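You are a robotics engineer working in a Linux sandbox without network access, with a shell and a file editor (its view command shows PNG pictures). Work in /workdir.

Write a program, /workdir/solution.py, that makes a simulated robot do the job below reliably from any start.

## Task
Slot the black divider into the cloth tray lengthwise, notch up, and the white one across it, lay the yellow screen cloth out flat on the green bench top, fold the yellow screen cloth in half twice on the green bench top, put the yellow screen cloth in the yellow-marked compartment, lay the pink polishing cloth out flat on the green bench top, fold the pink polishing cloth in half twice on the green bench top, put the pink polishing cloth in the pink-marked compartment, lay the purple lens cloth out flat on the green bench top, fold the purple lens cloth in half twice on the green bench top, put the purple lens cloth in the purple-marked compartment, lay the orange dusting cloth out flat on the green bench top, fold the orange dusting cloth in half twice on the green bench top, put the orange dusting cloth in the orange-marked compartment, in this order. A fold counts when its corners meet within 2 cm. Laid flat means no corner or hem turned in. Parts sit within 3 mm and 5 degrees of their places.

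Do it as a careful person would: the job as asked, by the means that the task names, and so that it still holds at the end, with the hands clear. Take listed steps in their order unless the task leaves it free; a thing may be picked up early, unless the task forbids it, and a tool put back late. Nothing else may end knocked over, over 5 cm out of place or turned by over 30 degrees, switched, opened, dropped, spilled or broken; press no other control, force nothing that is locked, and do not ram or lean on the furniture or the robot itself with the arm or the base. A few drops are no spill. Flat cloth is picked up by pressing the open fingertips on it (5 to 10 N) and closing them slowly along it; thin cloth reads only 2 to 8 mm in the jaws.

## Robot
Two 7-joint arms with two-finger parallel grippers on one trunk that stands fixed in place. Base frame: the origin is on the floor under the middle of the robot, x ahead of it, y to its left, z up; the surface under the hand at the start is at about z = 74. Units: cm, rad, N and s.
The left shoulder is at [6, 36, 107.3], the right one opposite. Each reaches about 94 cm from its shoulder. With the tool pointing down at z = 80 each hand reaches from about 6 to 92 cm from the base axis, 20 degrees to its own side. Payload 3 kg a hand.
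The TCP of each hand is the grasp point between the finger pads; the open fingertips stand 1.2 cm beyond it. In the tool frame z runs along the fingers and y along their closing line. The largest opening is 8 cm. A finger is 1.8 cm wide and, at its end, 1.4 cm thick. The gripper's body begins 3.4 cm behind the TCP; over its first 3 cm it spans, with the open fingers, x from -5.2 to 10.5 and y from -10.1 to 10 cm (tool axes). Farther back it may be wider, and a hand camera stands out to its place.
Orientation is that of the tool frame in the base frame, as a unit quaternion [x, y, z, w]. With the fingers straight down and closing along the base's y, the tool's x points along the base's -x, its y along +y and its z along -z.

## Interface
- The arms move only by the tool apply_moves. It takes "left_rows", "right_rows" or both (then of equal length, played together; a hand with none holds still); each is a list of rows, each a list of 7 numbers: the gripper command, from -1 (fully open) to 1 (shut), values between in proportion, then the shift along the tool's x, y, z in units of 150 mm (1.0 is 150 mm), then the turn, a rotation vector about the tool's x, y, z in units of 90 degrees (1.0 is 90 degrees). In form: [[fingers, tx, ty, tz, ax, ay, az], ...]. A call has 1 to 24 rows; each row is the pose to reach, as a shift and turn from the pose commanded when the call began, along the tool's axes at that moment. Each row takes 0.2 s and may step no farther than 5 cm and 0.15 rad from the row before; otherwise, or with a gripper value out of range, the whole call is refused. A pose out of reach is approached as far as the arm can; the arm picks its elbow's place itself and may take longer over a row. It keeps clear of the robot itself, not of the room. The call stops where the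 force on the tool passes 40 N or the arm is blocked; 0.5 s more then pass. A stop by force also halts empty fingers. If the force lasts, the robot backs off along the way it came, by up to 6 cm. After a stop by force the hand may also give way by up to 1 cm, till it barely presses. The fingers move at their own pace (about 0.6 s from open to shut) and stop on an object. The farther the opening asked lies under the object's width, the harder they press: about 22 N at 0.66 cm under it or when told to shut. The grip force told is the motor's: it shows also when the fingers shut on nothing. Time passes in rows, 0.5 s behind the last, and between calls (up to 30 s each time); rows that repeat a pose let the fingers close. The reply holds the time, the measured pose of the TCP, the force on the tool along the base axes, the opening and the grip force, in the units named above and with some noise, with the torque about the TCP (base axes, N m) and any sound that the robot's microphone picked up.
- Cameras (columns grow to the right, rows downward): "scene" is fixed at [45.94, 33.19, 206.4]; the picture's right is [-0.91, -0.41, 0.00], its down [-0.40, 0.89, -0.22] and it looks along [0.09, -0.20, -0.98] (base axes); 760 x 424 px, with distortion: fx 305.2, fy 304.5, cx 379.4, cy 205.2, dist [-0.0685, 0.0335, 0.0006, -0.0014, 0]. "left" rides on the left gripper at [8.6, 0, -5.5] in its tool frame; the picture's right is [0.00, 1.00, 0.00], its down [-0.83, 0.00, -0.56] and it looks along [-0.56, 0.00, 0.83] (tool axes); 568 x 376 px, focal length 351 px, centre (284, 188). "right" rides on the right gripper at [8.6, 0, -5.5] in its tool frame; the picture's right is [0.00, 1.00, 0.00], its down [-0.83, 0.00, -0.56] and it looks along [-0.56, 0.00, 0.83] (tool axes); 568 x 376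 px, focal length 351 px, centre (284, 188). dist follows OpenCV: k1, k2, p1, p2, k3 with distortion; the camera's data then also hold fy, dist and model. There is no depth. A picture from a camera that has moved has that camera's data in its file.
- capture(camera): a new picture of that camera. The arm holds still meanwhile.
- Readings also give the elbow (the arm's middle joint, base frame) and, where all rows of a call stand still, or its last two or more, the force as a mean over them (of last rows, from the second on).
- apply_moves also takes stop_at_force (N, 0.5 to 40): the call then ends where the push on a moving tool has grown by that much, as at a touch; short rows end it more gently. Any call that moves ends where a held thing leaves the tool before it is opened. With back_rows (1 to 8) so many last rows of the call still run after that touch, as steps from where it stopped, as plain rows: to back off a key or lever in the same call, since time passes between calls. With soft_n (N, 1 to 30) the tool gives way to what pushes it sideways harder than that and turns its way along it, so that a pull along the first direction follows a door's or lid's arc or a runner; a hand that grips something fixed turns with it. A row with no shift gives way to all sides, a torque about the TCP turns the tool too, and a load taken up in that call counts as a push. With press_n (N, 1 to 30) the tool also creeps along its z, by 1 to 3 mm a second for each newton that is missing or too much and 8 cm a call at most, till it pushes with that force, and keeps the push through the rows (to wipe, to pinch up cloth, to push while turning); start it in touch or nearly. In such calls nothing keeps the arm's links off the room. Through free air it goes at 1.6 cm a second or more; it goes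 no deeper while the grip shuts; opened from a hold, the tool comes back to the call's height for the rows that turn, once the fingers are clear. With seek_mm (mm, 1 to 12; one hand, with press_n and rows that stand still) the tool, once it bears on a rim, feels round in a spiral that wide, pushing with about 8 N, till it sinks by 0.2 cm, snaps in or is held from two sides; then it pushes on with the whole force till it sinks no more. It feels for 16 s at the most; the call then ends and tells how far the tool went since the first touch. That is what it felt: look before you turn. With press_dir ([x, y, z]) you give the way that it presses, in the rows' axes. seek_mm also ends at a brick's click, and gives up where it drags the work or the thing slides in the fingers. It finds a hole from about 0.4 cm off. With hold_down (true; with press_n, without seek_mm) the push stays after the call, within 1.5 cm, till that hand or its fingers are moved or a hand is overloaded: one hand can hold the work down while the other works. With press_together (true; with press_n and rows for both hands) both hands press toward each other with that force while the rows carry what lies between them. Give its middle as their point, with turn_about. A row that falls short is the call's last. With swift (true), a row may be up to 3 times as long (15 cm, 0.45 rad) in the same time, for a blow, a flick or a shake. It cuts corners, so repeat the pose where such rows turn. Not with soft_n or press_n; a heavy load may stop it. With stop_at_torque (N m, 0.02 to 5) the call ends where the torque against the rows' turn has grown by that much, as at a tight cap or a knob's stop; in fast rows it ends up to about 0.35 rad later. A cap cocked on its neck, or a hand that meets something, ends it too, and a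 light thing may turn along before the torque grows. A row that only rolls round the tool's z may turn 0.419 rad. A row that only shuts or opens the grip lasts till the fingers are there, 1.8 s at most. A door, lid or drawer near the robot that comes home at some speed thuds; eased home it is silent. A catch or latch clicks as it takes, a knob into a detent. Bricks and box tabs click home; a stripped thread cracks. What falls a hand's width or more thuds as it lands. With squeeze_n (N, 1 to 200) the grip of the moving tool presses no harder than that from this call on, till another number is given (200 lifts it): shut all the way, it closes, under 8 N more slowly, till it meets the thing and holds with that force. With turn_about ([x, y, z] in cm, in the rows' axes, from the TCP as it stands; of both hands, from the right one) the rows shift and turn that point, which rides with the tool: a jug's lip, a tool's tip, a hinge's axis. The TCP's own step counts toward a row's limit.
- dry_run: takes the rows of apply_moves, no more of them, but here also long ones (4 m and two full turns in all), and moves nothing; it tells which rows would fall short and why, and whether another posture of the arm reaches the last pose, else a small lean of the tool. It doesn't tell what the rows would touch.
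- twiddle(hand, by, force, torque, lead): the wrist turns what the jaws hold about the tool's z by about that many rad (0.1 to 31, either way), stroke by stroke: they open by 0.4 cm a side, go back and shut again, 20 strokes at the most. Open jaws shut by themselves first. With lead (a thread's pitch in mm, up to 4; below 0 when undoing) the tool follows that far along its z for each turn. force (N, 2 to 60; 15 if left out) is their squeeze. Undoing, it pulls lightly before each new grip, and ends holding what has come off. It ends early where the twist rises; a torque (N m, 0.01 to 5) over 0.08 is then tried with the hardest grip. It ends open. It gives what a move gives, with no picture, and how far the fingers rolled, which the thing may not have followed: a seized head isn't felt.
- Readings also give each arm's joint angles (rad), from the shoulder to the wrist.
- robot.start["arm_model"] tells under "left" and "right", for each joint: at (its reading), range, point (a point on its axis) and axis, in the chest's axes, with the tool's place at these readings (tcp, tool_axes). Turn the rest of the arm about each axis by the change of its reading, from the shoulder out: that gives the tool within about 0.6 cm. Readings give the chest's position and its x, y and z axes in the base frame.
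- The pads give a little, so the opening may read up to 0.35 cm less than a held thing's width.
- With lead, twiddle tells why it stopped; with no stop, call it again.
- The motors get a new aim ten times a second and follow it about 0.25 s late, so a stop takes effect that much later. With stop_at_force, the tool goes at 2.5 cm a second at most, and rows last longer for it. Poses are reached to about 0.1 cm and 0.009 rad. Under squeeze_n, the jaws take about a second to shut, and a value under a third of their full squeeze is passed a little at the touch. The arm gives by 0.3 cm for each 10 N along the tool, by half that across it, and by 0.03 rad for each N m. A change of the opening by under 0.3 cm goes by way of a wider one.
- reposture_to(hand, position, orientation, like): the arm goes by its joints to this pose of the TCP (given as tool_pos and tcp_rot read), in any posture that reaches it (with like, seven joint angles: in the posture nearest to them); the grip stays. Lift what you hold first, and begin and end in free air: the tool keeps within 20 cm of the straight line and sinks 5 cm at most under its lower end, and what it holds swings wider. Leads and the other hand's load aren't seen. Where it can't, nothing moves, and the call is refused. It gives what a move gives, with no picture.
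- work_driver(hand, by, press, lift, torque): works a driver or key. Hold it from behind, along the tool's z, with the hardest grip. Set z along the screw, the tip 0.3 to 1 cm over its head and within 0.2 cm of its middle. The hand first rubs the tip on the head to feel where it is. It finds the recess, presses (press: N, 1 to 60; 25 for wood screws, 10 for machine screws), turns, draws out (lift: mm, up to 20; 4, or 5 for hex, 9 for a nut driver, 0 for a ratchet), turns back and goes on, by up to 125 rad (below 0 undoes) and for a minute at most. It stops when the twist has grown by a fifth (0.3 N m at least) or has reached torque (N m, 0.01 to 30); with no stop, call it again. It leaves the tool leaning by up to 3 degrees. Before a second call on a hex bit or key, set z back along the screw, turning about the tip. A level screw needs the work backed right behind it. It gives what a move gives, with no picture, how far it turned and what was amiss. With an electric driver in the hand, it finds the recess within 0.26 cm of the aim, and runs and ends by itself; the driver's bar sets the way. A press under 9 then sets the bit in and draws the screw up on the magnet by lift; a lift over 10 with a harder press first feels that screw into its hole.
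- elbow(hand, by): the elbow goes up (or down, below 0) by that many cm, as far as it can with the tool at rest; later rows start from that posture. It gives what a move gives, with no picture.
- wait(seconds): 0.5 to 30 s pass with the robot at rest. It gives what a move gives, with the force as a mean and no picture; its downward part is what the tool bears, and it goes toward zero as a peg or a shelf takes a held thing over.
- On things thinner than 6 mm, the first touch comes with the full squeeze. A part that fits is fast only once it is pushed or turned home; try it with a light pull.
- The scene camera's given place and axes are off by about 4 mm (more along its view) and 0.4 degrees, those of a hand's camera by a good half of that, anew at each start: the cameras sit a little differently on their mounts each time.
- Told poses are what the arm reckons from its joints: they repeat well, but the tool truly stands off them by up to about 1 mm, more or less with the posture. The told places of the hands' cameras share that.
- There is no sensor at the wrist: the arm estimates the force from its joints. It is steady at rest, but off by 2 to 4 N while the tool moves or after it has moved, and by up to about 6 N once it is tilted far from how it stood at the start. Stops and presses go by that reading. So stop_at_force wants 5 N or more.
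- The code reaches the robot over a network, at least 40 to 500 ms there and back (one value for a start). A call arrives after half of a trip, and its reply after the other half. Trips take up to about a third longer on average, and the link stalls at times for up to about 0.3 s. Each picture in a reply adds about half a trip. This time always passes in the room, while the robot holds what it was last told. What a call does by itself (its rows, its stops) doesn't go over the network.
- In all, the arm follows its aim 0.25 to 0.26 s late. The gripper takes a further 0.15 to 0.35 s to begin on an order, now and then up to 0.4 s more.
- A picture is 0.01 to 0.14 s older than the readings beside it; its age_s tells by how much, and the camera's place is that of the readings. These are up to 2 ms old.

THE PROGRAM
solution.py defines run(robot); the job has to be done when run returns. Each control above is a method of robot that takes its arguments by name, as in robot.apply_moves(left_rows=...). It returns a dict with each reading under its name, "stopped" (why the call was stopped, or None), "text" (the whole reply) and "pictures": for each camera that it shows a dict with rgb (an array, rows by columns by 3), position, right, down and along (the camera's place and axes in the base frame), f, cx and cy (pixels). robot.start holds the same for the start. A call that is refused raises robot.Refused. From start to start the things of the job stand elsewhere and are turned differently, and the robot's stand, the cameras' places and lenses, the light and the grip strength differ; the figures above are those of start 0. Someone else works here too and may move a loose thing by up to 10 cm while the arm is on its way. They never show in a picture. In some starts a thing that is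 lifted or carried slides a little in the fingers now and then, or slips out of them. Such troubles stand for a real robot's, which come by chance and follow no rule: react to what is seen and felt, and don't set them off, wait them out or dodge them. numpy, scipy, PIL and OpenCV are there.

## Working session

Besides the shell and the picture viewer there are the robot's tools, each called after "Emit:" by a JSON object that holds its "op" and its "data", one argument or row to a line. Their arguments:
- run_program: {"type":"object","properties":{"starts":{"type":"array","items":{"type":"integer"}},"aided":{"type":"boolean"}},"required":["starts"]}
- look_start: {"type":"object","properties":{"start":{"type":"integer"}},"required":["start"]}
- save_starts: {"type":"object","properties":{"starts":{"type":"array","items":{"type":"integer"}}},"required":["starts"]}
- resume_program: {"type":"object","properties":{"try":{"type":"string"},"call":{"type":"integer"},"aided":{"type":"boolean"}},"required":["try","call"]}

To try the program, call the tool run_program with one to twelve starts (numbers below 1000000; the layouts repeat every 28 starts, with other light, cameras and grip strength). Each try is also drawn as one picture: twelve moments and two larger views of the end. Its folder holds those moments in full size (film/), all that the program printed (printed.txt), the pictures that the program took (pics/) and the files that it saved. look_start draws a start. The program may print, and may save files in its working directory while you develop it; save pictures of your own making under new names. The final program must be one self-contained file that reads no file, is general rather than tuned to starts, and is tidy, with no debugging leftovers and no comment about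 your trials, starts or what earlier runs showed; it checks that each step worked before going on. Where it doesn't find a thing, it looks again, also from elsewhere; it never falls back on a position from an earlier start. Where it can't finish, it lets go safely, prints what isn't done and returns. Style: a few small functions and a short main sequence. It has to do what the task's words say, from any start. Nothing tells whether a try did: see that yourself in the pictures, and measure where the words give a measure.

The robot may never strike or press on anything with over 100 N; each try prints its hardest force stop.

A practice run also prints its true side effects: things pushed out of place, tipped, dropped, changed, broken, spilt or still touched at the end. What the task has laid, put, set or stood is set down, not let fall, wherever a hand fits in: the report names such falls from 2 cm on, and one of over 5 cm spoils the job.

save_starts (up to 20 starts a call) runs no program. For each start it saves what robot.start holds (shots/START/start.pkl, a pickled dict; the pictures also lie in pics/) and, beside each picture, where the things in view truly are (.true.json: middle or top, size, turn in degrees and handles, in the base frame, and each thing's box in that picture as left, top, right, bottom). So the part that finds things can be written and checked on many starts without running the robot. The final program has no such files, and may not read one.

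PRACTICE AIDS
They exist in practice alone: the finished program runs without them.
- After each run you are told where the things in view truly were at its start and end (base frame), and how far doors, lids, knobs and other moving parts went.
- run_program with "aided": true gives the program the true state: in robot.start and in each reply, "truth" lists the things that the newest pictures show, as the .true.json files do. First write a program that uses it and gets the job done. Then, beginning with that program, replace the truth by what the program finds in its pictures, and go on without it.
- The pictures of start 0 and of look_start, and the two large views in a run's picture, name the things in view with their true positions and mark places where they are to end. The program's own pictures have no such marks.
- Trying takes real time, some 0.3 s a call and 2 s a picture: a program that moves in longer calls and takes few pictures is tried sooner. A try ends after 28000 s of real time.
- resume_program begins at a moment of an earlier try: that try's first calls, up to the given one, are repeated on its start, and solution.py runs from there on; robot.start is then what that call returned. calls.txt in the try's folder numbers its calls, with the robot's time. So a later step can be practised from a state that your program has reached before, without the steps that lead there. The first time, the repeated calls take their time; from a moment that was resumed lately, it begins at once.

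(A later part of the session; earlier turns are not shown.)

```bash
cd /workdir; sed -n 1,380p src/4_cloth.py
```

```text
# ----------------------------------------------------------- handling cloth

CLOTH_SIDE = 25.0
FOLDED_SIZE = (12.6, 13.1)
CLOTH_THICKNESS = 0.15
FINGER_THICKNESS = 1.4
SOFT_GRIP = 0.03
LEFTWARD = np.array([0.0, 1.0])
STRIP_ANGLE = -18


def facing(hand):
    """The yaw at which a hand faces the other one."""
    return -90 * SIDE[hand]


def pair(left, right, lean=3, gap=None, splay=0):
    """Waypoints at which two hands touch the bench; they face each other, but for a splay to the rear."""
    yaw = wrap(heading(right - left) + 135) - 135
    return {"left": pose(left, TOUCH_Z, yaw - splay, lean, 0, gap),
            "right": pose(right, TOUCH_Z, yaw + 180 + splay, lean, 0, gap)}


def abreast(middle, span, ahead=0, **stance):
    """Waypoints of two hands side by side, with their line square to a direction."""
    return pair(middle + span / 2 * towards(ahead + 90), middle - span / 2 * towards(ahead + 90), **stance)


def carry(rig, spots, onward, steps, **options):
    """Move hands in steps from their spots, each step as run, rise and, if need be, opening and outward roll."""
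    def waypoint(hand, run, rise, gap=None, roll=0):
        return pose(spots[hand][:2] + run * onward, spots[hand][2] + rise, *spots[hand][3:5],
                    spots[hand][5] - SIDE[hand] * roll, gap)

    rig.move({hand: [waypoint(hand, *step) for step in steps] for hand in spots}, **options)


def pinch(rig, spots, height=0.6, press=0.17):
    """Feel down from a height till the open fingertips touch, press a little deeper and close them slowly.

    If a hand is rolled, its higher finger stays on the cloth while the other one scrapes along the bench.
    """
    def closing(spot, gap):
        roll = np.clip(np.radians(spot[5]) * (spot[6] + FINGER_THICKNESS) / (gap + FINGER_THICKNESS), -0.12, 0.12)
        slide = np.sign(roll) * (spot[6] - gap) / 2 - 1.2 * roll
        return pose(spot[:2] + slide * towards(spot[3] + 90), spot[2] + height - abs(roll) * gap / 2, *spot[3:5], np.degrees(roll), gap)

    above = {hand: closing(spot, spot[6]) for hand, spot in spots.items()}
    rig.move({hand: [spot + [*(-back * towards(spot[3])), rise, 0, 0, 0, 0] for back, rise in ((4, 12), (0, 4), (0, 1), (0, 0))]
              for hand, spot in above.items()})
    sunk = {hand: spot[2] - rig.feel_down(hand) + press for hand, spot in above.items()}
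    touch = [float(rig.place(h)[2]) for h in spots]  #dbg
    for ease in (0, 0.07, 0.14, 0.22):
        opening = max(rig.width(hand) for hand in spots)
        gaps = np.linspace(opening, SOFT_GRIP, int(opening / 0.37) + 2)
        with suppress(Mishap):
            rig.move({hand: [np.append(closing(spot, late)[:6] - [0, 0, sunk[hand] - ease, 0, 0, 0], gap)
                             for late, gap in zip([opening, *gaps], [*gaps, SOFT_GRIP])] for hand, spot in spots.items()}, hold=3)
            break
    log("   pinch", rig.state["t"], ease, touch, [(rig.state[h + "_force"][2], rig.width(h)) for h in spots])  #dbg


def pinch_up(rig, spots, **options):
    """Pinch at some spots, again with any hand that stays empty."""
    for press in (0.1, 0.17, 0.23):
        empty = {hand: spot for hand, spot in spots.items() if not rig.holds(hand)}
        if empty:
            pinch(rig, empty, press=press, **options)


def corner_spot(hand, tip, inward, layers, bite, lean=0):
    """The waypoint with one finger on a corner of some layers and the other on the bench beyond its tip."""
    yaw = facing(hand) + wrap(heading(inward) + 90 - facing(hand), 180)
    roll = np.degrees(layers * CLOTH_THICKNESS / (bite + 1 + FINGER_THICKNESS)) * towards(yaw + 90) @ inward
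    return pose(tip + (bite - 1) / 2 * inward, TOUCH_Z + layers * CLOTH_THICKNESS, yaw, lean, roll, bite + 1)


def scooping(hand, edge, inward, run, z, roll, gap):
    """The waypoint that has the tip of a hand's outer pad some way in from a cloth's edge, at height z."""
    yaw = wrap(heading(inward) + 90 + 58 * SIDE[hand], 180) - 58 * SIDE[hand]
    offset, lift = turned([gap / 2, TOUCH_Z - BENCH_Z], roll)
    return pose(edge + (run + offset) * inward, z + lift, yaw, 0, roll * towards(yaw + 90) @ inward, gap)


def scoop(rig, edges, inward, steps):
    """Pin a cloth with one finger, turn up its edge like a page with the other and close them on it.

    Each step gives the outer pad's run and its rise over the height first felt, the roll and the opening.
    """
    def way(hand, *steps):
        return [scooping(hand, edges[hand], inward, run, floor[hand] + rise, *rest) for run, rise, *rest in steps]

    floor, (start, _, *stance) = dict.fromkeys(edges, BENCH_Z), steps[0]
    rig.move({hand: way(hand, *((start, rise, *stance) for rise in (8, 3, 1.2, 0.7))) for hand in edges})
    for hand in edges:
        floor[hand] += rig.feel_down(hand) - way(hand, (0, 0.05, *stance))[0][2]
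    rig.move({hand: way(hand, *steps) for hand in edges}, pace=0.18, hold=2)
    log("   scoop", rig.state["t"], {h: (round(float(floor[h]), 2), rig.width(h)) for h in edges})  #dbg


def take_corners(rig, tips, inward, layers=1):
    """Scoop up corners of a far hem, each with the hand of its side; tells whether all are held."""
    roll, drag = TUNE("roll", 1.75) * layers, TUNE("drag", 1.1) * (layers - 1)  # the drag brings the hems of two layers level
    steps = [(-1.1, -0.1, roll, 3.6), (-0.3, -0.1, roll, 2.8)]
    steps += [(drag + run, *rest) for run, *rest in (
        (-0.3, -0.1, roll, 2.8), (0.4, -0.1, 1.25 * roll, 2.1), (0.85, 0.2 + layers * CLOTH_THICKNESS, -8, 1.7),
        (1.3, 0.8, -2, 1.7), (2.3, 0.8, 0, 1.2), (3.5, 1.2, 0, SOFT_GRIP))]
    for deeper in (0, 0.6):
        hems = {hand: tip + TUNE("inset", 0.9) * turned(inward, 90 * SIDE[hand]) + deeper * inward
                for hand, tip in tips.items() if not rig.holds(hand)}
        if hems:
            scoop(rig, hems, inward, steps)
    grips(rig, tips)  #dbg
    return all(rig.holds(hand) for hand in tips)


def iron(rig, edges, length=5, pull=0):
    """Pin a cloth with one finger and wipe some length of it flat with the other, out to an edge.

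    Each hand is given a point of the edge and the direction inward from there. With a pull, the pin follows that far.
    """
    def way(hand, *steps):
        return [scooping(hand, *edges[hand], run, floor[hand] + rise, -np.degrees(slant / (gap + FINGER_THICKNESS)), gap)
                for run, rise, slant, gap in steps]

    floor, wide = dict.fromkeys(edges, BENCH_Z), length - 1.2 - pull
    rig.move({hand: way(hand, (length - 5, 12, 0, 0.3), *((length, rise, 0, 0.3) for rise in (5, 1.8, 1.2))) for hand in edges})
    for hand in edges:
        floor[hand] += rig.feel_down(hand) - TOUCH_Z - 0.08
    with suppress(Mishap):
        rig.move({hand: way(hand, (length, 0, 0, 0.3), (length - 0.7, 0.1, 0.1, 1), (1.3, 0.1, 0.1, wide), (1.1, 0, 0, wide))
                  for hand in edges}, pace=0.2, hold=1)
    log("   iron", rig.state["t"], {h: (round(float(floor[h]), 2), rig.state[h + "_force"]) for h in edges}, rig.state["stopped"])  #dbg
    rig.move({hand: way(hand, (1.1, 1, 0, wide), (1.1, 4, 0, wide), (length - 8, 12, 0, wide)) for hand in edges})


def pat(rig, hand, places, yaw, layers):
    """Press the shut fingertips on some layers of cloth at each place in turn."""
    for xy in places:
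        rig.move({hand: [pose(xy, TOUCH_Z + 5, yaw, 0, 0, 0.2), pose(z=TOUCH_Z + 1.6)]})
        with suppress(Mishap):
            rig.move({hand: [pose(z=TOUCH_Z + layers * CLOTH_THICKNESS - 0.25)]}, pace=0.3, hold=1)
        log("   pat", rig.state[hand + "_force"])  #dbg
        rig.move({hand: [pose(z=TOUCH_Z + 1.3, gap=1), pose(z=TOUCH_Z + 1.6), pose(z=TOUCH_Z + 5)]})


def check_grip(rig, *hands):
    grips(rig, hands)  #dbg
    if not all(rig.holds(hand) for hand in hands):
        raise Mishap("the cloth is not in the fingers")


def depth_in(outline, xy):
    """How far a point lies inside an outline; negative outside."""
    return cv2.pointPolygonTest(outline, (float(xy[0]), float(xy[1])), True)


def find_cloth(rig, site, colour):
    """Outline of a cloth, wherever on the bench it lies."""
    for hand, near in (("left", (11, 66)), ("left", (19, 60)), ("left", (0, 40)), ("right", (0, 5)), ("right", (25, 15))):
        if hand == "left":
            rig.move({hand: [view_pose(np.append(site.tray + near, BENCH_Z), 54, -10, -25)], "right": [rig.rest["right"]]})
            rig.raise_elbows()
        if colour in site.note_cloths(rig.look(hand) if hand == "left" else look_at(rig, hand, site.tray + near)):
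            return site.cloths[colour]
    raise Mishap(f"the {colour} cloth was not found")


def pick_up(rig, site, colour):
    """Lift a cloth, however it lies, by a spot clear of other things; returns the hand that holds it."""
    outline, others = site.cloths[colour], [site.cloths[other] for other in site.cloths if other != colour]

    def drawback(hand, xy):
        crowding = sum(max(0, 6 + depth_in(other, xy)) for other in others) + 3 * max(0, 7 - site.room_at(xy))
        strain = max(0, abs(reach(hand, xy) - 54) - 22) + 2 * (hand == "right")
        return norm(xy - site.work) + 5 * (2 * max(0, 3.5 - depth_in(outline, xy)) + crowding + strain)

    grid = middle_of(outline) + np.mgrid[-14:14:0.7, -14:14:0.7].reshape(2, -1).T
    hand, spot = min(((hand, xy) for xy in grid if depth_in(outline, xy) > 0 for hand in SIDE),
                     key=lambda choice: drawback(*choice))
    if norm(rig.place(OTHER[hand])[:2] - spot) < 30:
        rig.move({OTHER[hand]: [rig.rest[OTHER[hand]]]})
    pinch_up(rig, {hand: pose(spot, TOUCH_Z, 0, 0, 0, 5.5)}, height=1.6)
    rig.move({hand: [pose(z=BENCH_Z + 10), pose(spot + 4 * unit(site.work - spot), BENCH_Z + 33)]}, pace=3.5)
    check_grip(rig, hand)
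    return hand


def put_down(rig, hand, place):
    """Lower a hanging cloth into a heap on the bench."""
    rig.move({hand: [pose(place), pose(z=BENCH_Z + 5)]}, pace=4)
    rig.move({hand: [pose(gap=8), pose(), pose(), pose(z=BENCH_Z + 14), pose(place - [8, 0], BENCH_Z + 28)]})


# ------------------------------------------------- opening a cloth in the air

HANG_AXIS = np.array([50.0, 0.0])
HANG_Z = BENCH_Z + 51
VIEW_DISTANCE = 34
VIEW_TURNS = (-68, -23, 22, 67)


def approach_yaw(hand):
    return -102 * SIDE[hand]


def hanging_mask(picture, colour):
    """The hanging cloth, without things of its colour on the bench behind it."""
    mask = tint_mask(picture, colour, against_grey=True)
    pixels = np.argwhere(mask)
    mask[tuple(pixels[unit(rays(picture, pixels[:, ::-1]))[:, 2] < -0.11].T)] = 0
    blobs = sorted(contours(mask), key=cv2.contourArea)
    if not blobs or cv2.contourArea(blobs[-1]) < 1500:
        raise Mishap("no cloth hangs from the hand")
    return cv2.drawContours(np.zeros_like(mask), blobs[-1:], 0, 1, -1)


def beside(picture, mask, points):
    """How far points show outside a mask: once with height counting much, once hardly."""
    pixels = project(picture, points).T[::-1]
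    return np.array([map_coordinates(distance_transform_edt(mask == 0, sampling=(weight, 1)), pixels, order=0, cval=999)
                     for weight in (4, 0.15)]) * VIEW_DISTANCE / picture["f"]


def hanging_shape(rig, holder, colour):
    """Turn the cloth before the other hand's camera and carve its lower part out of space.

    Returns points measured from the grip, and the margin that the cloth's sway added to them.
    """
    viewer, grip = OTHER[holder], np.append(HANG_AXIS, HANG_Z)

    def misses(points, turn, level):
        view = view_pose(grip + [0, 0, level + 8], VIEW_DISTANCE, approach_yaw(viewer), 70)
        rig.move({holder: [pose(HANG_AXIS, HANG_Z, facing(holder) + turn, 0, 0)], viewer: [view]}, smooth=True, hold=1)
        picture = rig.look(viewer)
        keep_view(rig, holder, picture, turn)  #dbg
        return beside(picture, hanging_mask(picture, colour), grip + turned(points, turn))

    plane = turned(np.mgrid[0:1, -15:15:0.3, -37:-3:0.3].reshape(3, -1).T, approach_yaw(viewer) - VIEW_TURNS[0])
    low = np.min(plane[:, 2] + 3 * misses(plane, VIEW_TURNS[0], -31)[0])
    space = np.mgrid[-13:13:0.3, -13:13:0.3, low - 7:low + 11:0.3].reshape(3, -1).T
    strict, loose = np.sort([misses(space, turn, low) for turn in VIEW_TURNS], axis=0).swapaxes(0, 1)
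    miss = np.maximum(strict[-2], loose[-1])  # a tip seen edge-on may be missing from one view
    margin = miss[np.argmin(space[:, 2] + 3 * miss)] + 0.3
    if margin > 3:
        raise Mishap("the hanging cloth cannot be made out")
    return space[miss < margin], margin


def corner_hold(shape):
    """The lowest corner of a hanging shape and the side from which it is easiest to reach."""
    tip = shape[shape[:, 2].argmin()]
    tip = shape[(norm(shape - tip) < 1.8) & (shape[:, 2] < tip[2] + 1.3)].mean(axis=0)
    spot = np.append(tip[:2], shape[:, 2].min() + 1.4)
    around = (shape - spot)[shape[:, 2] < spot[2] + 6, :2]
    return spot, {side: np.max(around @ towards(side)) for side in range(0, 360, 10)}


def hem_holds(shape, margin):
    """The two places where the hems rise from the lowest corner, each with the side it faces."""
    level = shape[:, 2].min() + 5
    cut = shape[np.abs(shape[:, 2] - level) < 0.2, :2]
    across = np.linalg.svd(cut - cut.mean(axis=0), full_matrices=False)[2][0]
    holds = []
    for out in (across, -across):
        extent = cut @ out
        end = cut[extent > extent.max() - 2].mean(axis=0)
        holds.append((np.append(end + (extent.max() - margin - 1.2 - end @ out) * out, level), heading(out)))
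    return holds


def turn_for(holder, side):
    """How far the holder must turn to show a side of the cloth to the other hand."""
    return wrap(approach_yaw(OTHER[holder]) + 180 - side)


def take_hanging(rig, holder, spot, side):
    """Close the free hand, held level, on a spot of the hanging cloth."""
    taker, turn = OTHER[holder], turn_for(holder, side)
    xy, z = HANG_AXIS + turned(spot[:2], turn), HANG_Z + spot[2]
    yaw = approach_yaw(taker)
    back = pose(xy - 10 * towards(yaw), z - 1, yaw, 85, 0, 6)
    rig.move({holder: [pose(yaw=facing(holder) + turn)], taker: [back]}, smooth=True, hold=6)
    aim_error(rig, taker, np.append(xy, z), turn)  #dbg
    for deeper in (0, 2):
        rig.move({taker: [pose(xy - 4 * towards(yaw), gap=6), pose(xy + deeper * towards(yaw), z + deeper / 2),
                          pose(), pose(gap=3), pose(gap=0)]}, pace=2, hold=3)
        grips(rig, [taker])  #dbg
        if rig.holds(taker):
            return True
    rig.move({taker: [pose(gap=8), back]})
    return False


def level_hands(rig, holder, span, z, pitch):
    """Swing the two grips side by side."""
    taker = OTHER[holder]
    start = {hand: rig.measured(hand) for hand in SIDE}
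    middle, apart = (rig.place(holder) + rig.place(taker)) / 2, rig.place(holder) - rig.place(taker)
    ways = {holder: [], taker: []}
    for share in (0.25, 0.5, 0.75, 1):
        half = unit(unit(apart) * (1 - share) + [0, SIDE[holder] * share, 0]) * (norm(apart) * (1 - share) + span * share) / 2
        for hand, sign in ((holder, 1), (taker, -1)):
            place = middle * (1 - share) + np.append(HANG_AXIS, z) * share + sign * half
            yaw = np.interp(share, [0, 0.6], [start[hand][3], facing(hand)])
            ways[hand].append(pose(place, place[2], yaw, start[hand][4] * (1 - share) + pitch * share, 0))
    rig.move(ways, pace=4.2)


def hand_over(rig, holder):
    taker = OTHER[holder]
    level_hands(rig, holder, min(norm(rig.place(holder) - rig.place(taker)) - 0.5, 13), HANG_Z - 9, 45)
    check_grip(rig, taker)
    away = HANG_AXIS + [0, 24 * SIDE[holder]]
    rig.move({holder: [pose(gap=8), pose(), pose(), pose(away), pose(z=HANG_Z - 20, yaw=approach_yaw(holder), pitch=60)],
              taker: [pose(), pose(), pose(), pose(z=HANG_Z - 4), pose(HANG_AXIS, HANG_Z, facing(taker) - 30, 0)]})


def swing_round(rig, spots, onward, run, rise):
    """Bring the hands to a step from their spots, keeping the cloth between them stretched."""
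    start = {hand: rig.measured(hand) for hand in SIDE}
    spans = [norm(both["left"][:2] - both["right"][:2]) for both in (start, spots)]
    ways = {hand: [] for hand in SIDE}
    for share in np.linspace(0, 1, 5)[1:]:
        now = {hand: start[hand] + share * (spot + [*(run * onward), rise, 0, 0, 0, 0] - start[hand])
               for hand, spot in spots.items()}
        middle = (now["left"][:2] + now["right"][:2]) / 2
        for hand, spot in now.items():
            ways[hand].append(pose(middle + np.interp(share, [0, 1], spans) / 2 * unit(spot[:2] - middle), *spot[2:6]))
    rig.move(ways, smooth=True, hold=3)
    check_grip(rig, *SIDE)


def lay_down(rig, place, span, ahead, length=CLOTH_SIDE, low=0.6):
    """Draw a length of cloth that hangs between the hands backward onto the bench, and let go of it at a place."""
    spots, onward = abreast(place, span, ahead), -towards(ahead)
    run = place[0] - 63
    swing_round(rig, spots, onward, run, 28)
    corners(rig, "hanging"); log("   F", rig.state["left_force"], rig.state["right_force"])  #dbg
    carry(rig, spots, onward, [(run, length - 1), (run + 6, length - 2.8), (-4, 2.8), (0, low)], pace=2.5)
    carry(rig, spots, onward, [(gap / 2 - 0.5, low, gap) for gap in (1, 2, 3, 4, 4, 4)] + [(2, 2, 4, 4), (2, 6, 4, 10)], pace=1.2)


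def hang_up(rig, holder):
    """Bring one hand to where cloths are turned, and the other to where it can watch them."""
    viewer = OTHER[holder]
    rig.move({holder: [pose(), pose(HANG_AXIS, HANG_Z, facing(holder) - 40)],
              viewer: [pose((55, 42 * SIDE[viewer]), 104, approach_yaw(viewer), 0), pose((55, 30 * SIDE[viewer]), pitch=55)]})


def change_hands(rig, holder, shape):
    """Try to pass a hanging cloth on by its lowest corner; returns the hand that then holds it."""
    spot, bulk = corner_hold(shape)
    side = min(bulk, key=lambda side: max(bulk[side], 2.5) + (turn_for(holder, side) / 75) ** 2)
    if not take_hanging(rig, holder, spot, side):
        return holder
    hand_over(rig, holder)
    return OTHER[holder]


def unhook(rig, site, colour):
    """Take off a cloth that has caught on an open finger of the right hand."""
    hang_up(rig, "right")
    for _ in range(3):
        if change_hands(rig, "right", hanging_shape(rig, "right", colour)[0]) == "left":
            rig.move({"right": [rig.rest["right"]]}, pace=2)
            return put_down(rig, "left", site.work + 6 * LEFTWARD)


def open_in_air(rig, site, colour):
    """Regrip till the cloth hangs by a corner, take a far hem too and lay it down with one fold left in it."""
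    holder = "left"
    hang_up(rig, holder)
    for _ in range(5):
        rig.raise_elbows()
        shape, margin = hanging_shape(rig, holder, colour)
        log("  hang", holder, "t", rig.state["t"], "low", shape[:, 2].min().round(1), "margin", margin)  #dbg
        if shape[:, 2].min() > -1.15 * CLOTH_SIDE:
            holder = change_hands(rig, holder, shape)
        elif take_hanging(rig, holder, *min(hem_holds(shape, margin), key=lambda hold: abs(turn_for(holder, hold[1])))):
```

```bash
cd /workdir; sed -n 381,725p src/4_cloth.py
```

```text
            span = norm(rig.place("left") - rig.place("right")) + 0.5
            level_hands(rig, holder, span, HANG_Z - 17, 15)
            return lay_down(rig, site.work + [-8.5, 2], span, 18 * SIDE[holder], 19.3, 1)
    raise Mishap("the cloth would not open")


# --------------------------------------------------- flattening and folding

def survey(rig, site, colour):
    """Outline of the cloth in the work area, seen from above."""
    rig.move({"left": [pose(z=BENCH_Z + 14, gap=8), view_pose(np.append(site.work, BENCH_Z), 45, -90, -28)],
              "right": [pose(rig.place("right")[:2] - 8 * LEFTWARD, BENCH_Z + 14, gap=8),
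                        pose(site.work - [5, 34], BENCH_Z + 22, 45, 0, 0)]})
    rig.raise_elbows()
    picture = rig.look("left")
    outline, bench = site.note_cloths(picture).get(colour), see_spread(picture, "green")
    site.edge = np.percentile(bench[np.abs(bench[:, 1] - site.work[1]) < 20, 0], 0.3)
    log("   edge", site.edge)  #dbg
    keep_survey(rig, picture, outline, site.work)  #dbg
    if outline is None or middle_of(outline)[1] < site.work[1] - 20:
        unhook(rig, site, colour)
        raise Mishap(f"the {colour} cloth did not stay in the work area")
    return outline


def bluntness(outline):
    """How far an outline falls short of each corner of its rectangle."""
    return np.array([-depth_in(outline, corner) for corner in see_rectangle(outline)])


def misshape(outline, width, length):
    """How far, at worst, an outline is from a full rectangle of a size."""
    box = see_rectangle(outline)
    sides = norm(box - np.roll(box, -1, axis=0))
    ragged = max(abs(depth_in(np.float32(box), xy)) for xy in outline)
    log("  shape", sides, "blunt %.2f ragged %.2f" % (bluntness(outline).max(), ragged))  #dbg
    return max(*bluntness(outline), ragged, *0.6 * np.abs(np.sort(sides) - [width, width, length, length]))


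def openness(outline):
    return cv2.contourArea(outline) / CLOTH_SIDE ** 2


def far_hem(site, outline):
    """Left and right corner of a straight, square hem on the far side of an outline, or None."""
    found = []
    tips = see_corners(np.float32(see_rectangle(outline)) if openness(outline) > 0.9 else outline)
    for right, ahead, back in tips:
        for left, on, behind in tips:
            along = heading(left - right)
            bends = np.array([heading(ahead), heading(-behind), heading(back) - 90, heading(on) - 90]) - along
            awkward = max(0, abs(wrap(along - 95)) - 40) + 20 * max(0, reach("left", left) - 78, reach("right", right) - 78)
            awkward += 40 * (min(site.room_at(left + 2.4 * towards(along - 135)), site.room_at(right + 2.4 * towards(along - 45))) < 3.3)
            found.append((abs(norm(left - right) - CLOTH_SIDE + 0.5) + np.abs(wrap(bends)).sum() / 12 + awkward / 4, left, right))
    flaw, left, right = min(found, key=lambda hem: hem[0], default=(np.inf,) * 3)
    log("  hem flaw", np.round(flaw, 1), left, right)  #dbg
    return [outline[norm(outline - tip).argmin()] for tip in (left, right)] if flaw < 11 else None


def lay_by_hem(rig, site, left, right):
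    """Lift a cloth by both corners of its far hem, pull that hem taut and draw the cloth out flat."""
    middle, ahead = (left + right) / 2, heading(right - left) + 90
    inward = -towards(ahead)
    if not take_corners(rig, {"left": left, "right": right}, inward):
        spots = abreast(middle, norm(right - left) - 2, ahead)
        return carry(rig, spots, inward, [(3, 2), (1, 0.8), (0, 0.8, 3), (0, 0.8), (0, 0.8), (0, 5)], pace=1.2)
    span = norm(rig.place("left") - rig.place("right"))
    carry(rig, abreast(middle, span, ahead), inward, [(7, 7), (9, CLOTH_SIDE + 3)], pace=3)
    carry(rig, abreast(middle, CLOTH_SIDE + 1, ahead), inward, [(9, CLOTH_SIDE + 3)], pace=0.1, stop_at_force=5)
    log("   taut", span, norm(rig.place("left") - rig.place("right")), rig.state["left_force"], rig.state["right_force"], (rig.state["stopped"] or "")[:60])  #dbg
    lay_down(rig, site.work - [CLOTH_SIDE / 2, 0], norm(rig.place("left") - rig.place("right")) - TUNE("ease", 0.9), 0)


def smooth_out(rig, site, colour, outline):
    """Wipe out the corners of a spread cloth, two opposite ones at a time; returns its new outline.

    The last diagonal stays a little stretched, which sets back the layer that will lie inside the second fold.
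    """
    box = see_rectangle(outline)
    for left, right, pull in ((3, 1, 0), (0, 2, TUNE("pull", 0.3))):
        iron(rig, {"left": corner_of(box, left), "right": corner_of(box, right)}, pull=pull)
    return survey(rig, site, colour)


def lay_flat(rig, site, colour):
    """Spread a cloth out in the work area; returns its outline."""
    outline, hem_lifts_left = find_cloth(rig, site, colour), 0
    for _ in range(TUNE("lays", 12)):
        hem = hem_lifts_left and openness(outline) > 0.36 and far_hem(site, outline)
        hem_lifts_left = hem_lifts_left - 1 if hem else 4
        if hem:
            lay_by_hem(rig, site, *hem)
        elif pick_up(rig, site, colour) == "left":
            open_in_air(rig, site, colour)
        else:
            put_down(rig, "right", site.work + 6 * LEFTWARD)
        outline = survey(rig, site, colour)
        if openness(outline) > 0.9: log("  blunt", bluntness(outline))  #dbg
        if openness(outline) > 0.9 and bluntness(outline)[2:].max() < 1.05:
            outline = smooth_out(rig, site, colour, outline)
            if misshape(outline, CLOTH_SIDE, CLOTH_SIDE) < 0.8:
                return outline
    raise Mishap("the cloth does not lie flat")


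def fold_first(rig, site, colour, outline):
    """Lift the flat cloth by its middle line and draw it down doubled; returns its new outline.

    Its near corners come to overhang the bench, so that a finger can later get under them.
    """
    box = see_rectangle(outline)
    log("   skew", norm(box[0] - box[2]) - norm(box[1] - box[3]))  #dbg
    left, right = (box[0] + box[3]) / 2, (box[1] + box[2]) / 2
    spots = pair(left + 5.2 * unit(right - left), right + 1.75 * unit(left - right), gap=TUNE("g1", 4.8))
    along, onward = towards(STRIP_ANGLE), towards(STRIP_ANGLE + 90)
    pinch_up(rig, spots)
    carry(rig, spots, onward, [(0, 3)], pace=1.5)
    check_grip(rig, *SIDE)
    carry(rig, spots, onward, [(0, 14)], pace=2)
    tips = np.array([site.edge - TUNE("over", 1.5), max(site.work[1] - 7, 7)])
    grip = tips + 12.1 * onward + 5.2 * along
    ends = pair(grip, grip + norm(spots["left"][:2] - spots["right"][:2]) * along)
    ends["right"][4] = 22
    run = np.interp(tips[1] - site.tray[1], [31, 36], [-17.5, -19])
    swing_round(rig, ends, onward, run, 14)
    corners(rig, "doubled")  #dbg
    carry(rig, ends, onward, [(run, 11.6), (-12.5, 9.8), (-9, 8)], pace=2)
    ends["left"][4] = -7  # keeps the wrist off the shoulder
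    carry(rig, ends, onward, [(-5.5, 5), (-2, 2.2), (0, 1)], pace=2)
    wipe = [(2.5, 1.3), (3.3, 1), (4, 0.5), (4.1, 0.35), (4.1, 0.35), (4.1, 1.3), (4.1, 2.3)]
    carry(rig, ends, onward, [(0, 1, 1)], hold=1)
    carry(rig, ends, onward, [(gap / 2 - 0.5, 1, gap) for gap in (2, 3, 4, 4)] + wipe, pace=1.2)
    rig.move({hand: [ends[hand] + [*(run * along), 9, 0, 0, 0, 0]] for hand, run in (("left", 5), ("right", 9))})
    NOW["tag"] = "f1"  #dbg
    rig.move({"left": [pose(grip + [14, 12], BENCH_Z + 20)], "right": [pose(grip + [22, -14], BENCH_Z + 16, 90)]})
    outline = look_down(rig, colour, tips + 12 * along + 6 * onward, smooth=True)
    if misshape(outline, CLOTH_SIDE / 2, CLOTH_SIDE) > TUNE("f1", 1.1):
        raise Mishap("the first fold is uneven")
    return outline


def corner_of(box, index):
    """A corner of a box and the direction that halves its angle."""
    return box[index], unit(unit(box[index - 1] - box[index]) + unit(box[index - 3] - box[index]))


def corner_near(rig, hand, colour, box, index):
    """Where a hand's camera now sees a near corner, which may have slid along its side or risen."""
    picture, (tip, inward) = rig.look(hand), corner_of(box, index)
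    cloth, eye = see_spread(picture, colour), picture["position"][:2]
    cloth = cloth[norm(cloth - tip) < 5]
    if not len(cloth):
        raise Mishap("the cloth has slid away")
    sight, across = cloth[np.argmin(cloth @ inward)] - eye, box[0] - box[1]
    return eye + sight * min(1, (tip - eye) @ across / (sight @ across))


def left_beyond(rig, colour, inward):
    """How far cloth still shows beyond the right hand's fingers after they have scooped up a corner."""
    run, aside = turned(see_spread(rig.look("right"), colour) - rig.place("right")[:2], -heading(inward)).T
    log("   beyond", np.min(run[(run > -6) & (np.abs(aside) < 2.5)], initial=0), np.min(run[np.hypot(run, aside) < 6], initial=0))  #dbg
    return -np.min(run[(run > -6) & (np.abs(aside) < 2.5)], initial=0)


def let_go(rig, hands, onward):
    """Open hands on corners that stand up between their fingers, keeping the rear fingers still, and lift them."""
    def way(hand):
        line = rig.axes(hand)[:, 1] * np.sign(rig.axes(hand)[:2, 1] @ onward)
        for gap, rise in ((1.7, 0), (2.5, 0), (3.3, 0), (4, 0), (4, 0), (4, 1), (4, 2.6)):
            place = rig.place(hand) + (gap - 0.9) / 2 * line
            yield pose(place, place[2] + rise, gap=gap)

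    rig.move({hand: [pose(gap=0.9)] for hand in hands}, hold=1)
    rig.move({hand: list(way(hand)) for hand in hands})


def take_far_corners(rig, colour, outline):
    """Scoop up both far corners of a doubled cloth with the right hand; returns the box that the cloth fills."""
    for shallower in (0.1, -0.1, -0.4):
        box = see_rectangle(outline, STRIP_ANGLE)
        along, across = unit(box[2] + box[3] - box[0] - box[1]), unit(box[3] - box[2])
        near = outline[norm(outline - box[2]) < 3 - depth_in(outline, box[2])] - box[2]
        tip = box[2] + np.max(near @ along) * along + np.min(near @ across) * across
        rel(rig, "strip", tip, along)  #dbg
        held = take_corners(rig, {"right": tip + shallower * along}, -along, 2)
        if held and rig.width("right") > 1.4 * CLOTH_THICKNESS and left_beyond(rig, colour, -along) < 2.6:
            rel(rig, "scooped", tip, along); shot(rig, "right", "scoop")  #dbg
            rig.move({"right": [pose(box[2] - 1.7 * along + 0.8 * across, TOUCH_Z + 1.6, heading(across), 24, 0)]}, pace=1)
            rel(rig, "back", tip, along)  #dbg
            return box
        rel(rig, "missed", tip, along); shot(rig, "right", "miss")  #dbg
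        rig.move({"right": [pose(tip - 1.8 * along + 0.9 * across, TOUCH_Z + 1.1)]}, pace=1)
        let_go(rig, ["right"], along)
        iron(rig, {"right": (tip + across, -along)}, 4.5, -0.4)
        outline = look_down(rig, colour, box.mean(axis=0))
        if misshape(outline, CLOTH_SIDE / 2, CLOTH_SIDE) > 1.3:
            break
    raise Mishap("the far corners would not come up together")


def take_crease(rig, box):
    """Pinch the far end of a doubled cloth's crease with the left hand."""
    along, across = unit(box[2] + box[3] - box[0] - box[1]), unit(box[3] - box[2])
    for deeper in (0, 0.6, 1.1):
        if not rig.holds("left"):
            tip = box[3] - across - deeper * (along + across / 2)
            pinch(rig, {"left": corner_spot("left", tip, turned(-along, 10), 1.6, 2.6, lean=5)}, 0.7, 0.15)
    rel(rig, "pinched", tip, along)  #dbg
    check_grip(rig, *SIDE)


def turn_over(rig, colour, box):
    """Lay the far end of a doubled cloth, which the hands hold, onto its near end."""
    def arc(corner, *steps):
        end = [box[0], corner] + turned(np.array(TUNE("land", [[2.95, -0.7], [3.05, 0.5]])), heading(along))
        spots = [pair(*(start + share * (end - start)), lean=22) for share, _ in steps]
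        for both, (share, _) in zip(spots, steps):
            both["left"][[2, 5]] += [0.5 * share, -18 * share]  # keeps the wrist off the shoulder
        rig.move({hand: [both[hand] + [0, 0, rise, 0, 0, 0, 0] for both, (_, rise) in zip(spots, steps)] for hand in SIDE}, pace=2)

    along, start = unit(box[2] + box[3] - box[0] - box[1]), np.array([rig.place(hand)[:2] for hand in SIDE])
    arc(box[1], *TUNE("arc", [(0.08, 2), (0.22, 5), (0.37, 7.5), (0.55, 7.5), (0.72, 5.5)]))
    corner = corner_near(rig, "right", colour, box, 1)
    log("   end moved", turned(corner - box[1], -heading(along)).round(1).tolist()); shot(rig, "right", "aim")  #dbg
    arc(corner, *TUNE("last", [(0.84, 3), (0.93, 1.4), (1, 0.9)]))
    grips(rig, SIDE); rel(rig, "land", box[1], along); NOW["ref"] = box[1], along; shot(rig, "right", "land")  #dbg
    ends = [rig.place(hand)[:2] for hand in SIDE]
    let_go(rig, SIDE, -along)
    rel(rig, "opened", *NOW["ref"]); shot(rig, "right", "open")  #dbg
    rig.move({hand: [pose(rig.place(hand)[:2] + 14 * along, TOUCH_Z + 12)] for hand in SIDE})
    rig.move({"left": [rig.rest["left"]]})
    for grip in ends[::-1]:
        iron(rig, {"right": (grip - 2 * along, along)}, 4)
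        rel(rig, "ironed", *NOW["ref"])  #dbg


def look_down(rig, colour, place, z=BENCH_Z + 0.3, smooth=False):
    """Outline of a folded cloth, seen by the right hand from close above a place."""
    rig.move({"right": [view_pose(np.append(place, z), 36, 0, -30), pose(gap=8)], "left": [rig.rest["left"]]})
    rig.raise_elbows()
    picture = rig.look("right")
    outline = see_cloth(picture, colour, z)
    keep_survey(rig, picture, outline, place)  #dbg
    if outline is None:
        raise Mishap(f"the {colour} cloth is not where it was put")
    log("   rumples", see_rumples(picture, outline, z))  #dbg
    if smooth and see_rumples(picture, outline, z) > 0.4:
        raise Mishap(f"the {colour} cloth lies rumpled")
    return outline


def fold_second(rig, colour, outline, tolerance=0.68):
    """Fold the doubled cloth end onto end and press the crease; returns its new outline."""
    NOW["tag"] = "f1"  #dbg
    box = see_rectangle(outline, STRIP_ANGLE); order(rig, box); log("   tip at", box[1])  #dbg
    box = take_far_corners(rig, colour, outline)
    take_crease(rig, box)
    turn_over(rig, colour, box)
    NOW["tag"] = "f2"  #dbg
    box = see_rectangle(look_down(rig, colour, (box[0] + box[1] + 2 * box.mean(axis=0)) / 4), STRIP_ANGLE)
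    along = unit(box[2] + box[3] - box[0] - box[1])
    pat(rig, "right", [box[2] + share * (box[3] - box[2]) - along for share in (0.75, 0.2)], heading(along) + 90, 4)
    outline = look_down(rig, colour, box.mean(axis=0), smooth=True)
    rel(rig, "folded", *NOW.pop("ref"))  #dbg
    if misshape(outline, *FOLDED_SIZE) > tolerance:
        raise Mishap("the second fold is uneven")
    return outline


def take_tips(rig, colour, brink, overhang, inward):
    """Brush up the corners of a folded cloth that overhang the bench's brink, and lift the cloth by them."""
    def go(*steps, **options):
        """Each step gives run and rise of the outer fingertip, roll, opening and how far the pad has turned to face the corners."""
        rig.move({"right": [scooping("right", brink + run * inward, towards(share * heading(inward)), 0, BENCH_Z + rise, roll, gap)
                            for run, rise, roll, gap, share in steps]}, **options)

    out, spare = -min(overhang, 3.4) - 0.5, np.clip(overhang - 2.3, 0, 1.2)
    go((out, 8, 7, 7.9, 0), (out, 2, 20, 7.9, 0), (out, -1.2, 20, 7.9, 0))
    go((out + 0.5, -1.95, 20, 7.9, 0), (-1.1 - spare / 4, -1.95, 20, 7.9, 0), (-0.4, 0.15, 20, 7.9, 0), pace=0.18)
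    shot(rig, "right", "tips"); rel(rig, "brushed", brink, inward)  #dbg
    closing = np.array(TUNE("closing", [(0.3, 0.55, 20, 5, 0.3), (0.6, 1.1, 20, 2.5, 1), (0.7, 1.2, 20, SOFT_GRIP, 1)]))
    go(*closing + [-spare / 2, spare, 0, 0, 0], pace=0.18, hold=2)
    shot(rig, "right", "tips"); allc(rig, "tips")  #dbg
    if left_beyond(rig, colour, inward) > 2.4:
        raise Mishap("a corner of the cloth was left behind")
    rig.move({"right": [pose(brink + run * inward, TOUCH_Z + rise, roll=0) for run, rise in ((1.4, 3.5), (3, 9), (10, 19), (13, 23))]},
             pace=1.5)
    shot(rig, "right", "tips"); allc(rig, "up")  #dbg
    check_grip(rig, "right")


def drape(rig, place, onward):
    """Draw a cloth that hangs by its corners down into a compartment, let go and wipe the corners flat."""
    def go(*steps, **options):
        rig.move({"right": [pose(place + run * onward, TOUCH_Z + 0.4 + rise, heading(onward) - 90, 0, -lean, gap)
                            for run, rise, lean, gap in steps]}, **options)

    go((2, 23, 15, None), smooth=True)
    rig.raise_elbows()
    go((-12, 22, 42, None), smooth=True, hold=3)
    go((-12, 17, 42, None), (-9, 14.5, 36, None), (-5, 11.5, 26, None), (0, 7, 16, None), (3, 3, 8, None), (4.2, 1.1, 0, None), pace=2)
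    shot(rig, "right", "drape"); rel(rig, "drape", place, onward)  #dbg
    go((4.2, 1.1, 0, 1), (4.7, 1.1, 0, 2), *[(4.9, 1.1, 0, 2.4)] * 2, (6.7, 1.1, 0, 2.4), (6.7, 4.5, 0, 2.4), pace=1.2)
    shot(rig, "right", "drape"); rel(rig, "let go", place, onward)  #dbg
    start = TUNE("wipe", 4)
    go((start, 4, 0, 0.2), *[(start, 1, 0, 0.2)] * 2, (7, 1, 0, 0.2), *[(7, 0.5, 0, 0.2)] * 3, (7, 1.3, 0, 1.4), (7, 1.6, 0, 1.4),
       (7, 5, 0, 1.4), pace=1.2)


def stow(rig, site, colour, outline):
    """Take the folded cloth to its compartment."""
    site.marks = find_marks(rig, "right", site.marks)
    place, onward = site.marks[TUNE("to", colour)], towards(wrap(tray_pose(site.marks)[1], 90) + 45)
    box = see_rectangle(look_down(rig, colour, middle_of(outline)), STRIP_ANGLE)
    rel(rig, "pushed", *corner_of(box, 1))  #dbg
    tip, inward = corner_of(box, 1)
    overhang = (site.edge - tip[0]) / inward[0]
    log("   overhang", overhang)  #dbg
    take_tips(rig, colour, tip + overhang * inward, overhang, inward)
    drape(rig, place, onward)
    NOW["tag"] = "in"  #dbg
    outline = look_down(rig, colour, place, TRAY_FLOOR_Z + 0.4, smooth=True)
    rel(rig, "stowed", place, onward)  #dbg
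    if norm(middle_of(outline) - place) > 2.5 or misshape(outline, *FOLDED_SIZE) > 1.45:
        raise Mishap("the cloth does not lie folded in its compartment")


def withdraw(rig, hand):
    """Open a hand and take it up, away from the other one and to its rest."""
    place = rig.place(hand)
    room = max(0, 18 - abs(place - rig.place(OTHER[hand]))[1])
    rig.move({hand: [pose(gap=max(rig.width(hand), 2.5)), pose(), pose(), pose(z=max(place[2], BENCH_Z + 6)),
                     pose(place[:2] + room * SIDE[hand] * LEFTWARD, max(place[2], BENCH_Z + 18)), rig.rest[hand]]})


def set_down(rig, site):
    """Lower whatever the hands hold onto the work area and take them to their rests."""
    for hand in sorted(SIDE, key=lambda hand: rig.holds(hand) * rig.place(hand)[2]):
        with suppress(Mishap):
            if rig.holds(hand) and not rig.holds(OTHER[hand]) and rig.place(hand)[2] > BENCH_Z + 5:
                rig.move({hand: [pose(z=BENCH_Z + 35, pitch=0, roll=0)]})
                put_down(rig, hand, site.work + 6 * LEFTWARD)
            withdraw(rig, hand)
```

```bash
cd /workdir; ls runs/128_start206; head -90 runs/128_start206/log.txt | cut -c1-220; cat dev/m8.py; cat dev/m3.py; nproc; free -g
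```

```text
calls.txt
film
film.png
log.txt
pics
printed.txt
rec.pkl
solution.py
trace.txt
views.pkl
x_01rscoop.png
x_02raim.png
x_03rland.png
x_04ropen.png
x_05rtips.png
x_06rtips.png
x_07rtips.png
x_08rdrape.png
x_09rdrape.png
   marks {'yellow': array([ 36.25, -17.64]), 'pink': array([ 53.7 , -17.61]), 'purple': array([ 36.26, -34.07]), 'orange': array([ 53.69, -34.06])}
calib right 12 [ 0.01  0.17  0.04 -0.08  0.13 -0.01] rms 0.06 tray [ 45.11 -25.95]
   elbow 13.8 1.8 left [0.572, 0.271, 0.761] [1.058, 0.206, 0.204] 0.02 None
   elbow 15.6 1.8 right [0.12, -0.358, -0.649] [-0.449, -0.286, -0.113] 0.04 None
calib left 12 [-0.06 -0.22  0.02 -0.31 -0.02  0.04] rms 0.06 tray [ 45.08 -25.94]
MOUNT {'left': [-0.06, -0.222, 0.017, -0.307, -0.017, 0.036], 'right': [0.012, 0.17, 0.039, -0.082, 0.133, -0.014]}
   elbow 25.4 1.6 left [0.201, -0.075, -0.239] [-0.178, -0.075, 0.134] 0.03 None
   elbow 27.0 2.1 right [-0.126, 0.016, 0.71] [-0.126, 0.016, 0.71] 0.02 None
   bars black [(array([67.84,  7.98]), 96.47536277770996, 32.09068354517707)]
   bars black [(array([67.79,  8.08]), 96.61471319198608, 32.66047696188946)]
   notch 50.32 0.32
   elbow 32.8 2.1 right [-0.017, 0.075, 0.768] [0.515, 0.056, 0.222] 0.03 None
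   bars white [(array([73.06,  9.19]), 96.94842624664307, 32.19859612334202)]
   bars white [(array([72.96,  9.13]), 96.9459753036499, 32.018917728291996)]
   notch 114.01 -0.12
   elbow 40.8 1.5 right [-0.087, -0.307, -0.456] [-0.492, -0.278, -0.066] 0.07 None
   false touch 47.5 left 76.82 [65.57 35.6  76.69]
   pinch 59.0 0 [76.63] [(1.8, 0.17)]
   grips 0.17 33.7 [ 7.3 -0.4  3.5]
   elbow 71.2 2.4 left [0.328, 0.054, 0.585] [0.609, 0.045, 0.295] 0.06 None
   marks {'yellow': array([ 36.32, -17.77]), 'pink': array([ 53.78, -17.73]), 'purple': array([ 36.38, -34.22]), 'orange': array([ 53.84, -34.18])}
   bars black [(array([67.83,  8.29]), 96.82763910293579, 27.707216092377042)]
   bars black [(array([67.85,  8.55]), 96.99688291549683, 33.63537907135015)]
   notch 72.96 -0.2
divider black left [67.85  8.53] 97.0 [-0.01  0.15]
  took 0.37
  tray [ 45.08 -25.97] 0.18
    down 102.5 [ 42.91 -26.01  76.63] F [ 2.2 -0.3  3.5] ([45.2, -25.9, 76.1], 0.0, 0) [45.1, -26.0]
    pressed True 0.01 107.6 [ 42.92 -26.01  79.01] F [ 3.3 -1.4  1.6] ([45.2, -25.9, 76.1], 0.0, 1) [45.1, -26.0]
   elbow 113.3 1.8 left [0.33, -0.077, -0.37] [-0.182, -0.072, 0.134] 0.04 None
   elbow 115.1 2.0 right [-0.368, -0.321, 0.543] [0.311, -0.271, -0.054] 0.07 None
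   marks {'yellow': array([ 36.5, -17.7]), 'pink': array([ 53.92, -17.68]), 'purple': array([ 36.5, -34.1]), 'orange': array([ 53.91, -34.1 ])}
  seat [0.02 0.1 ]
   elbow 119.9 1.9 right [0.211, -0.375, -0.731] [-0.419, -0.283, -0.14] 0.03 None
   pinch 136.7 0 [76.13] [(1.0, 0.0)]
   pinch 152.1 0 [75.66] [(6.2, 0.51)]
   grips 0.51 24.8 [ 2.8 -2.7  2.2]
   elbow 160.1 2.8 left [-0.538, 0.133, 1.318] [0.377, 0.045, 0.325] 0.02 None
  hang left t 175.5 low -26.9 margin 0.4
   aim turn -98 corner [ 1.9 -0.1  0.2] drops [ 1.1 13.6 21.3 27.4]
   grips 0.0 26.5 [ 1.5 -1.2  2. ]
   grips 0.31 8.3 [ 2.7  0.2 -0.1]
   grips 0.31 8.6 [ 2.7  0.2 -0.2]
   elbow 209.9 2.0 right [0.017, 0.044, 0.686] [0.354, 0.037, 0.339] 0.06 None
  hang right t 225.1 low -29.0 margin 0.31
   aim turn -61 corner [ 5.5 -1.8  2.8] drops [-0.1 18.7 18.8 29.7]
   grips 0.2 34.1 [5.4 0.2 2.9]
   grips 0.2 33.8 [ 5.4 -0.5  3. ] 0.31 8.9 [ 2.6 -0.2 -0.1]
   corners hanging [[57.2, -8.0, 103.1], [59.2, 5.8, 85.1], [67.0, 24.3, 99.9], [66.3, 9.1, 90.9]]
   F [2.4, 0.3, -1.3] [-1.3, 1.0, -1.3]
   elbow 253.5 2.3 right [-0.012, -0.304, 0.396] [0.396, -0.283, -0.03] 0.07 None
   edge 23.2
 survey yellow lay t 255.8 area 363 (0.6, 76.2) [ 6.9 16.9 22.  23.8 24.5 34.7]
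  hem flaw 8.1 [46.6 31.2] [53.93 11.38]
   scoop 272.2 {'left': (74.03, 0.17), 'right': (74.0, 0.2)}
   grips 0.17 34.0 [ 0.1 -0.1  0.9] 0.2 34.0 [ 3.6 -1.2  0. ]
   taut 19.4 21.02 [1.5, -2.2, 0.5] [-1.5, 3.3, -0.4] stopped in row 12 (left hand): the force on the tool changed
   grips 0.17 34.5 [ 0.2 -0.   0.9] 0.2 34.3 [ 4.   0.1 -0.1]
   corners hanging [[61.6, -3.3, 78.8], [63.0, -2.0, 103.0], [63.0, 22.4, 102.2], [65.0, 20.5, 77.8]]
   F [0.4, -0.7, -0.7] [-1.0, -0.2, -2.0]
   elbow 291.4 2.5 left [-0.862, -0.326, 1.415] [0.08, -0.035, 0.585] 0.06 None
   elbow 293.9 1.5 right [0.037, -0.291, 0.34] [0.398, -0.276, -0.035] 0.05 None
   edge 23.2
 survey yellow lay t 295.4 area 619 (0.99, 75.0) [24.3 24.4 24.9 25.  34.1 35.6]
  blunt [0.02 0.55 0.03 0.41]
   iron 310.8 {'left': (74.11, [0.4, -1.8, 3.7]), 'right': (74.1, [1.6, 0.6, 2.6])} None
   iron 329.3 {'left': (74.08, [1.7, -0.7, 2.3]), 'right': (74.09, [-2.8, 1.8, 2.9])} None
   elbow 333.7 2.4 left [-0.812, -0.262, 1.389] [0.126, -0.038, 0.538] 0.06 None
   edge 23.2
 survey yellow lay t 336.1 area 627 (1.0, 74.7) [24.9 25.  25.1 25.2 34.8 36. ]
  shape [24.92 24.97 25.15 25.14] blunt 0.25 ragged 0.22
   skew 0.81
   pinch 350.8 0 [75.39, 75.41] [(2.2, 0.2), (2.2, 0.24)]
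   grips 0.2 33.4 [ 4.8 10.3  3.3] 0.24 34.1 [ 1.8 10.1  3.8]
   grips 0.2 33.9 [ 5.1  1.5 11.9] 0.24 33.9 [ 4.4  3.4 10.1]
   corners doubled [[44.2, -5.9, 77.6], [41.3, -9.1, 78.2], [19.9, 0.5, 76.6], [21.1, 2.5, 76.9]]
   elbow 376.2 1.7 right [1.094, 0.271, -0.284] [0.668, 0.264, 0.183] 0.03 None
 survey yellow f1 t 377.9 area 315 (0.51, 75.5) [ 0.4  0.4 24.8 25.1 25.2 25.5]
   rumples 0.1
  shape [12.83 25.29 12.44 24.65] blunt 0.39 ragged 0.33
   tip at [21.73  8.52]
   rel strip [[-0.0, 0.1, 0.3], [-0.3, 0.3, 0.4], [-25.5, -0.2, 0.1], [-25.1, 0.0, 0.0]] 25.5
   scoop 392.9 {'right': (74.03, 0.24)}
   grips 0.24 33.9 [ 0.5  0.1 -0. ]
   beyond -0.37 -0.37
   rel scooped [[-4.5, 0.3, 2.1], [-4.5, 0.4, 2.5], [-25.3, -0.3, 0.2], [-25.0, 0.0, 0.0]] 20.9
   rel back [[-1.8, 0.4, 2.2], [-1.9, 0.3, 2.7], [-25.3, -0.3, 0.2], [-25.0, 0.0, 0.0]] 23.6
   pinch 404.6 0 [75.41] [(2.6, 0.24)]
   rel pinched [[-1.4, -11.0, 2.2], [-1.5, -11.0, 2.7], [-24.9, -11.5, 0.2], [-24.8, -11.3, 0.0]] 23.6
   grips 0.24 16.1 [-10.6  -0.9   0.2] 0.24 33.8 [ 0.4  0.  -0. ]
NOW['tune'].update(first=2, steps=6)
LIMIT = 1230
_lay = lay_flat
def lay_flat(rig, site, colour):
    if rig.state['t'] > LIMIT - 310: raise Exception('time')
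    return _lay(rig, site, colour)
_sv = survey
def survey(rig, *a):
    if rig.state['t'] > LIMIT - 140: raise Exception('time')
    return _sv(rig, *a)
_to = turn_over
def turn_over(rig, *a):
    NOW['ab'] = NOW.get('ab', int(np.sum(rig.robot.start['pictures']['left']['rgb'][:20, :20], dtype=int))) + 1
    NOW['tune'].pop('arc', 0); NOW['tune'].pop('land', 0); NOW['tune'].pop('last', 0)
    if NOW['ab'] % 2: NOW['tune'].update(arc=[(0.08, 2), (0.22, 5), (0.37, 7.5), (0.52, 7), (0.66, 5.2)], last=[(0.78, 3), (0.88, 1.5), (1, 0.9)], land=[[2.6, -0.7], [2.7, 0.5]])
    log('   variant', 'AB'[NOW['ab'] % 2])
    return _to(rig, *a)
_cw = clear_work_area
def clear_work_area(rig, site):
    _cw(rig, site)
    if abs(site.stands['black'][0] - [67.7, 8.5]).max() < 0.4: persist(fit_divider, rig, site, 'black')
NOW['tune'].update(steps=2, tries=2)
2
               total        used        free      shared  buff/cache   available
Mem:               3           0           3           0           0           3
Swap:              0           0           0
```

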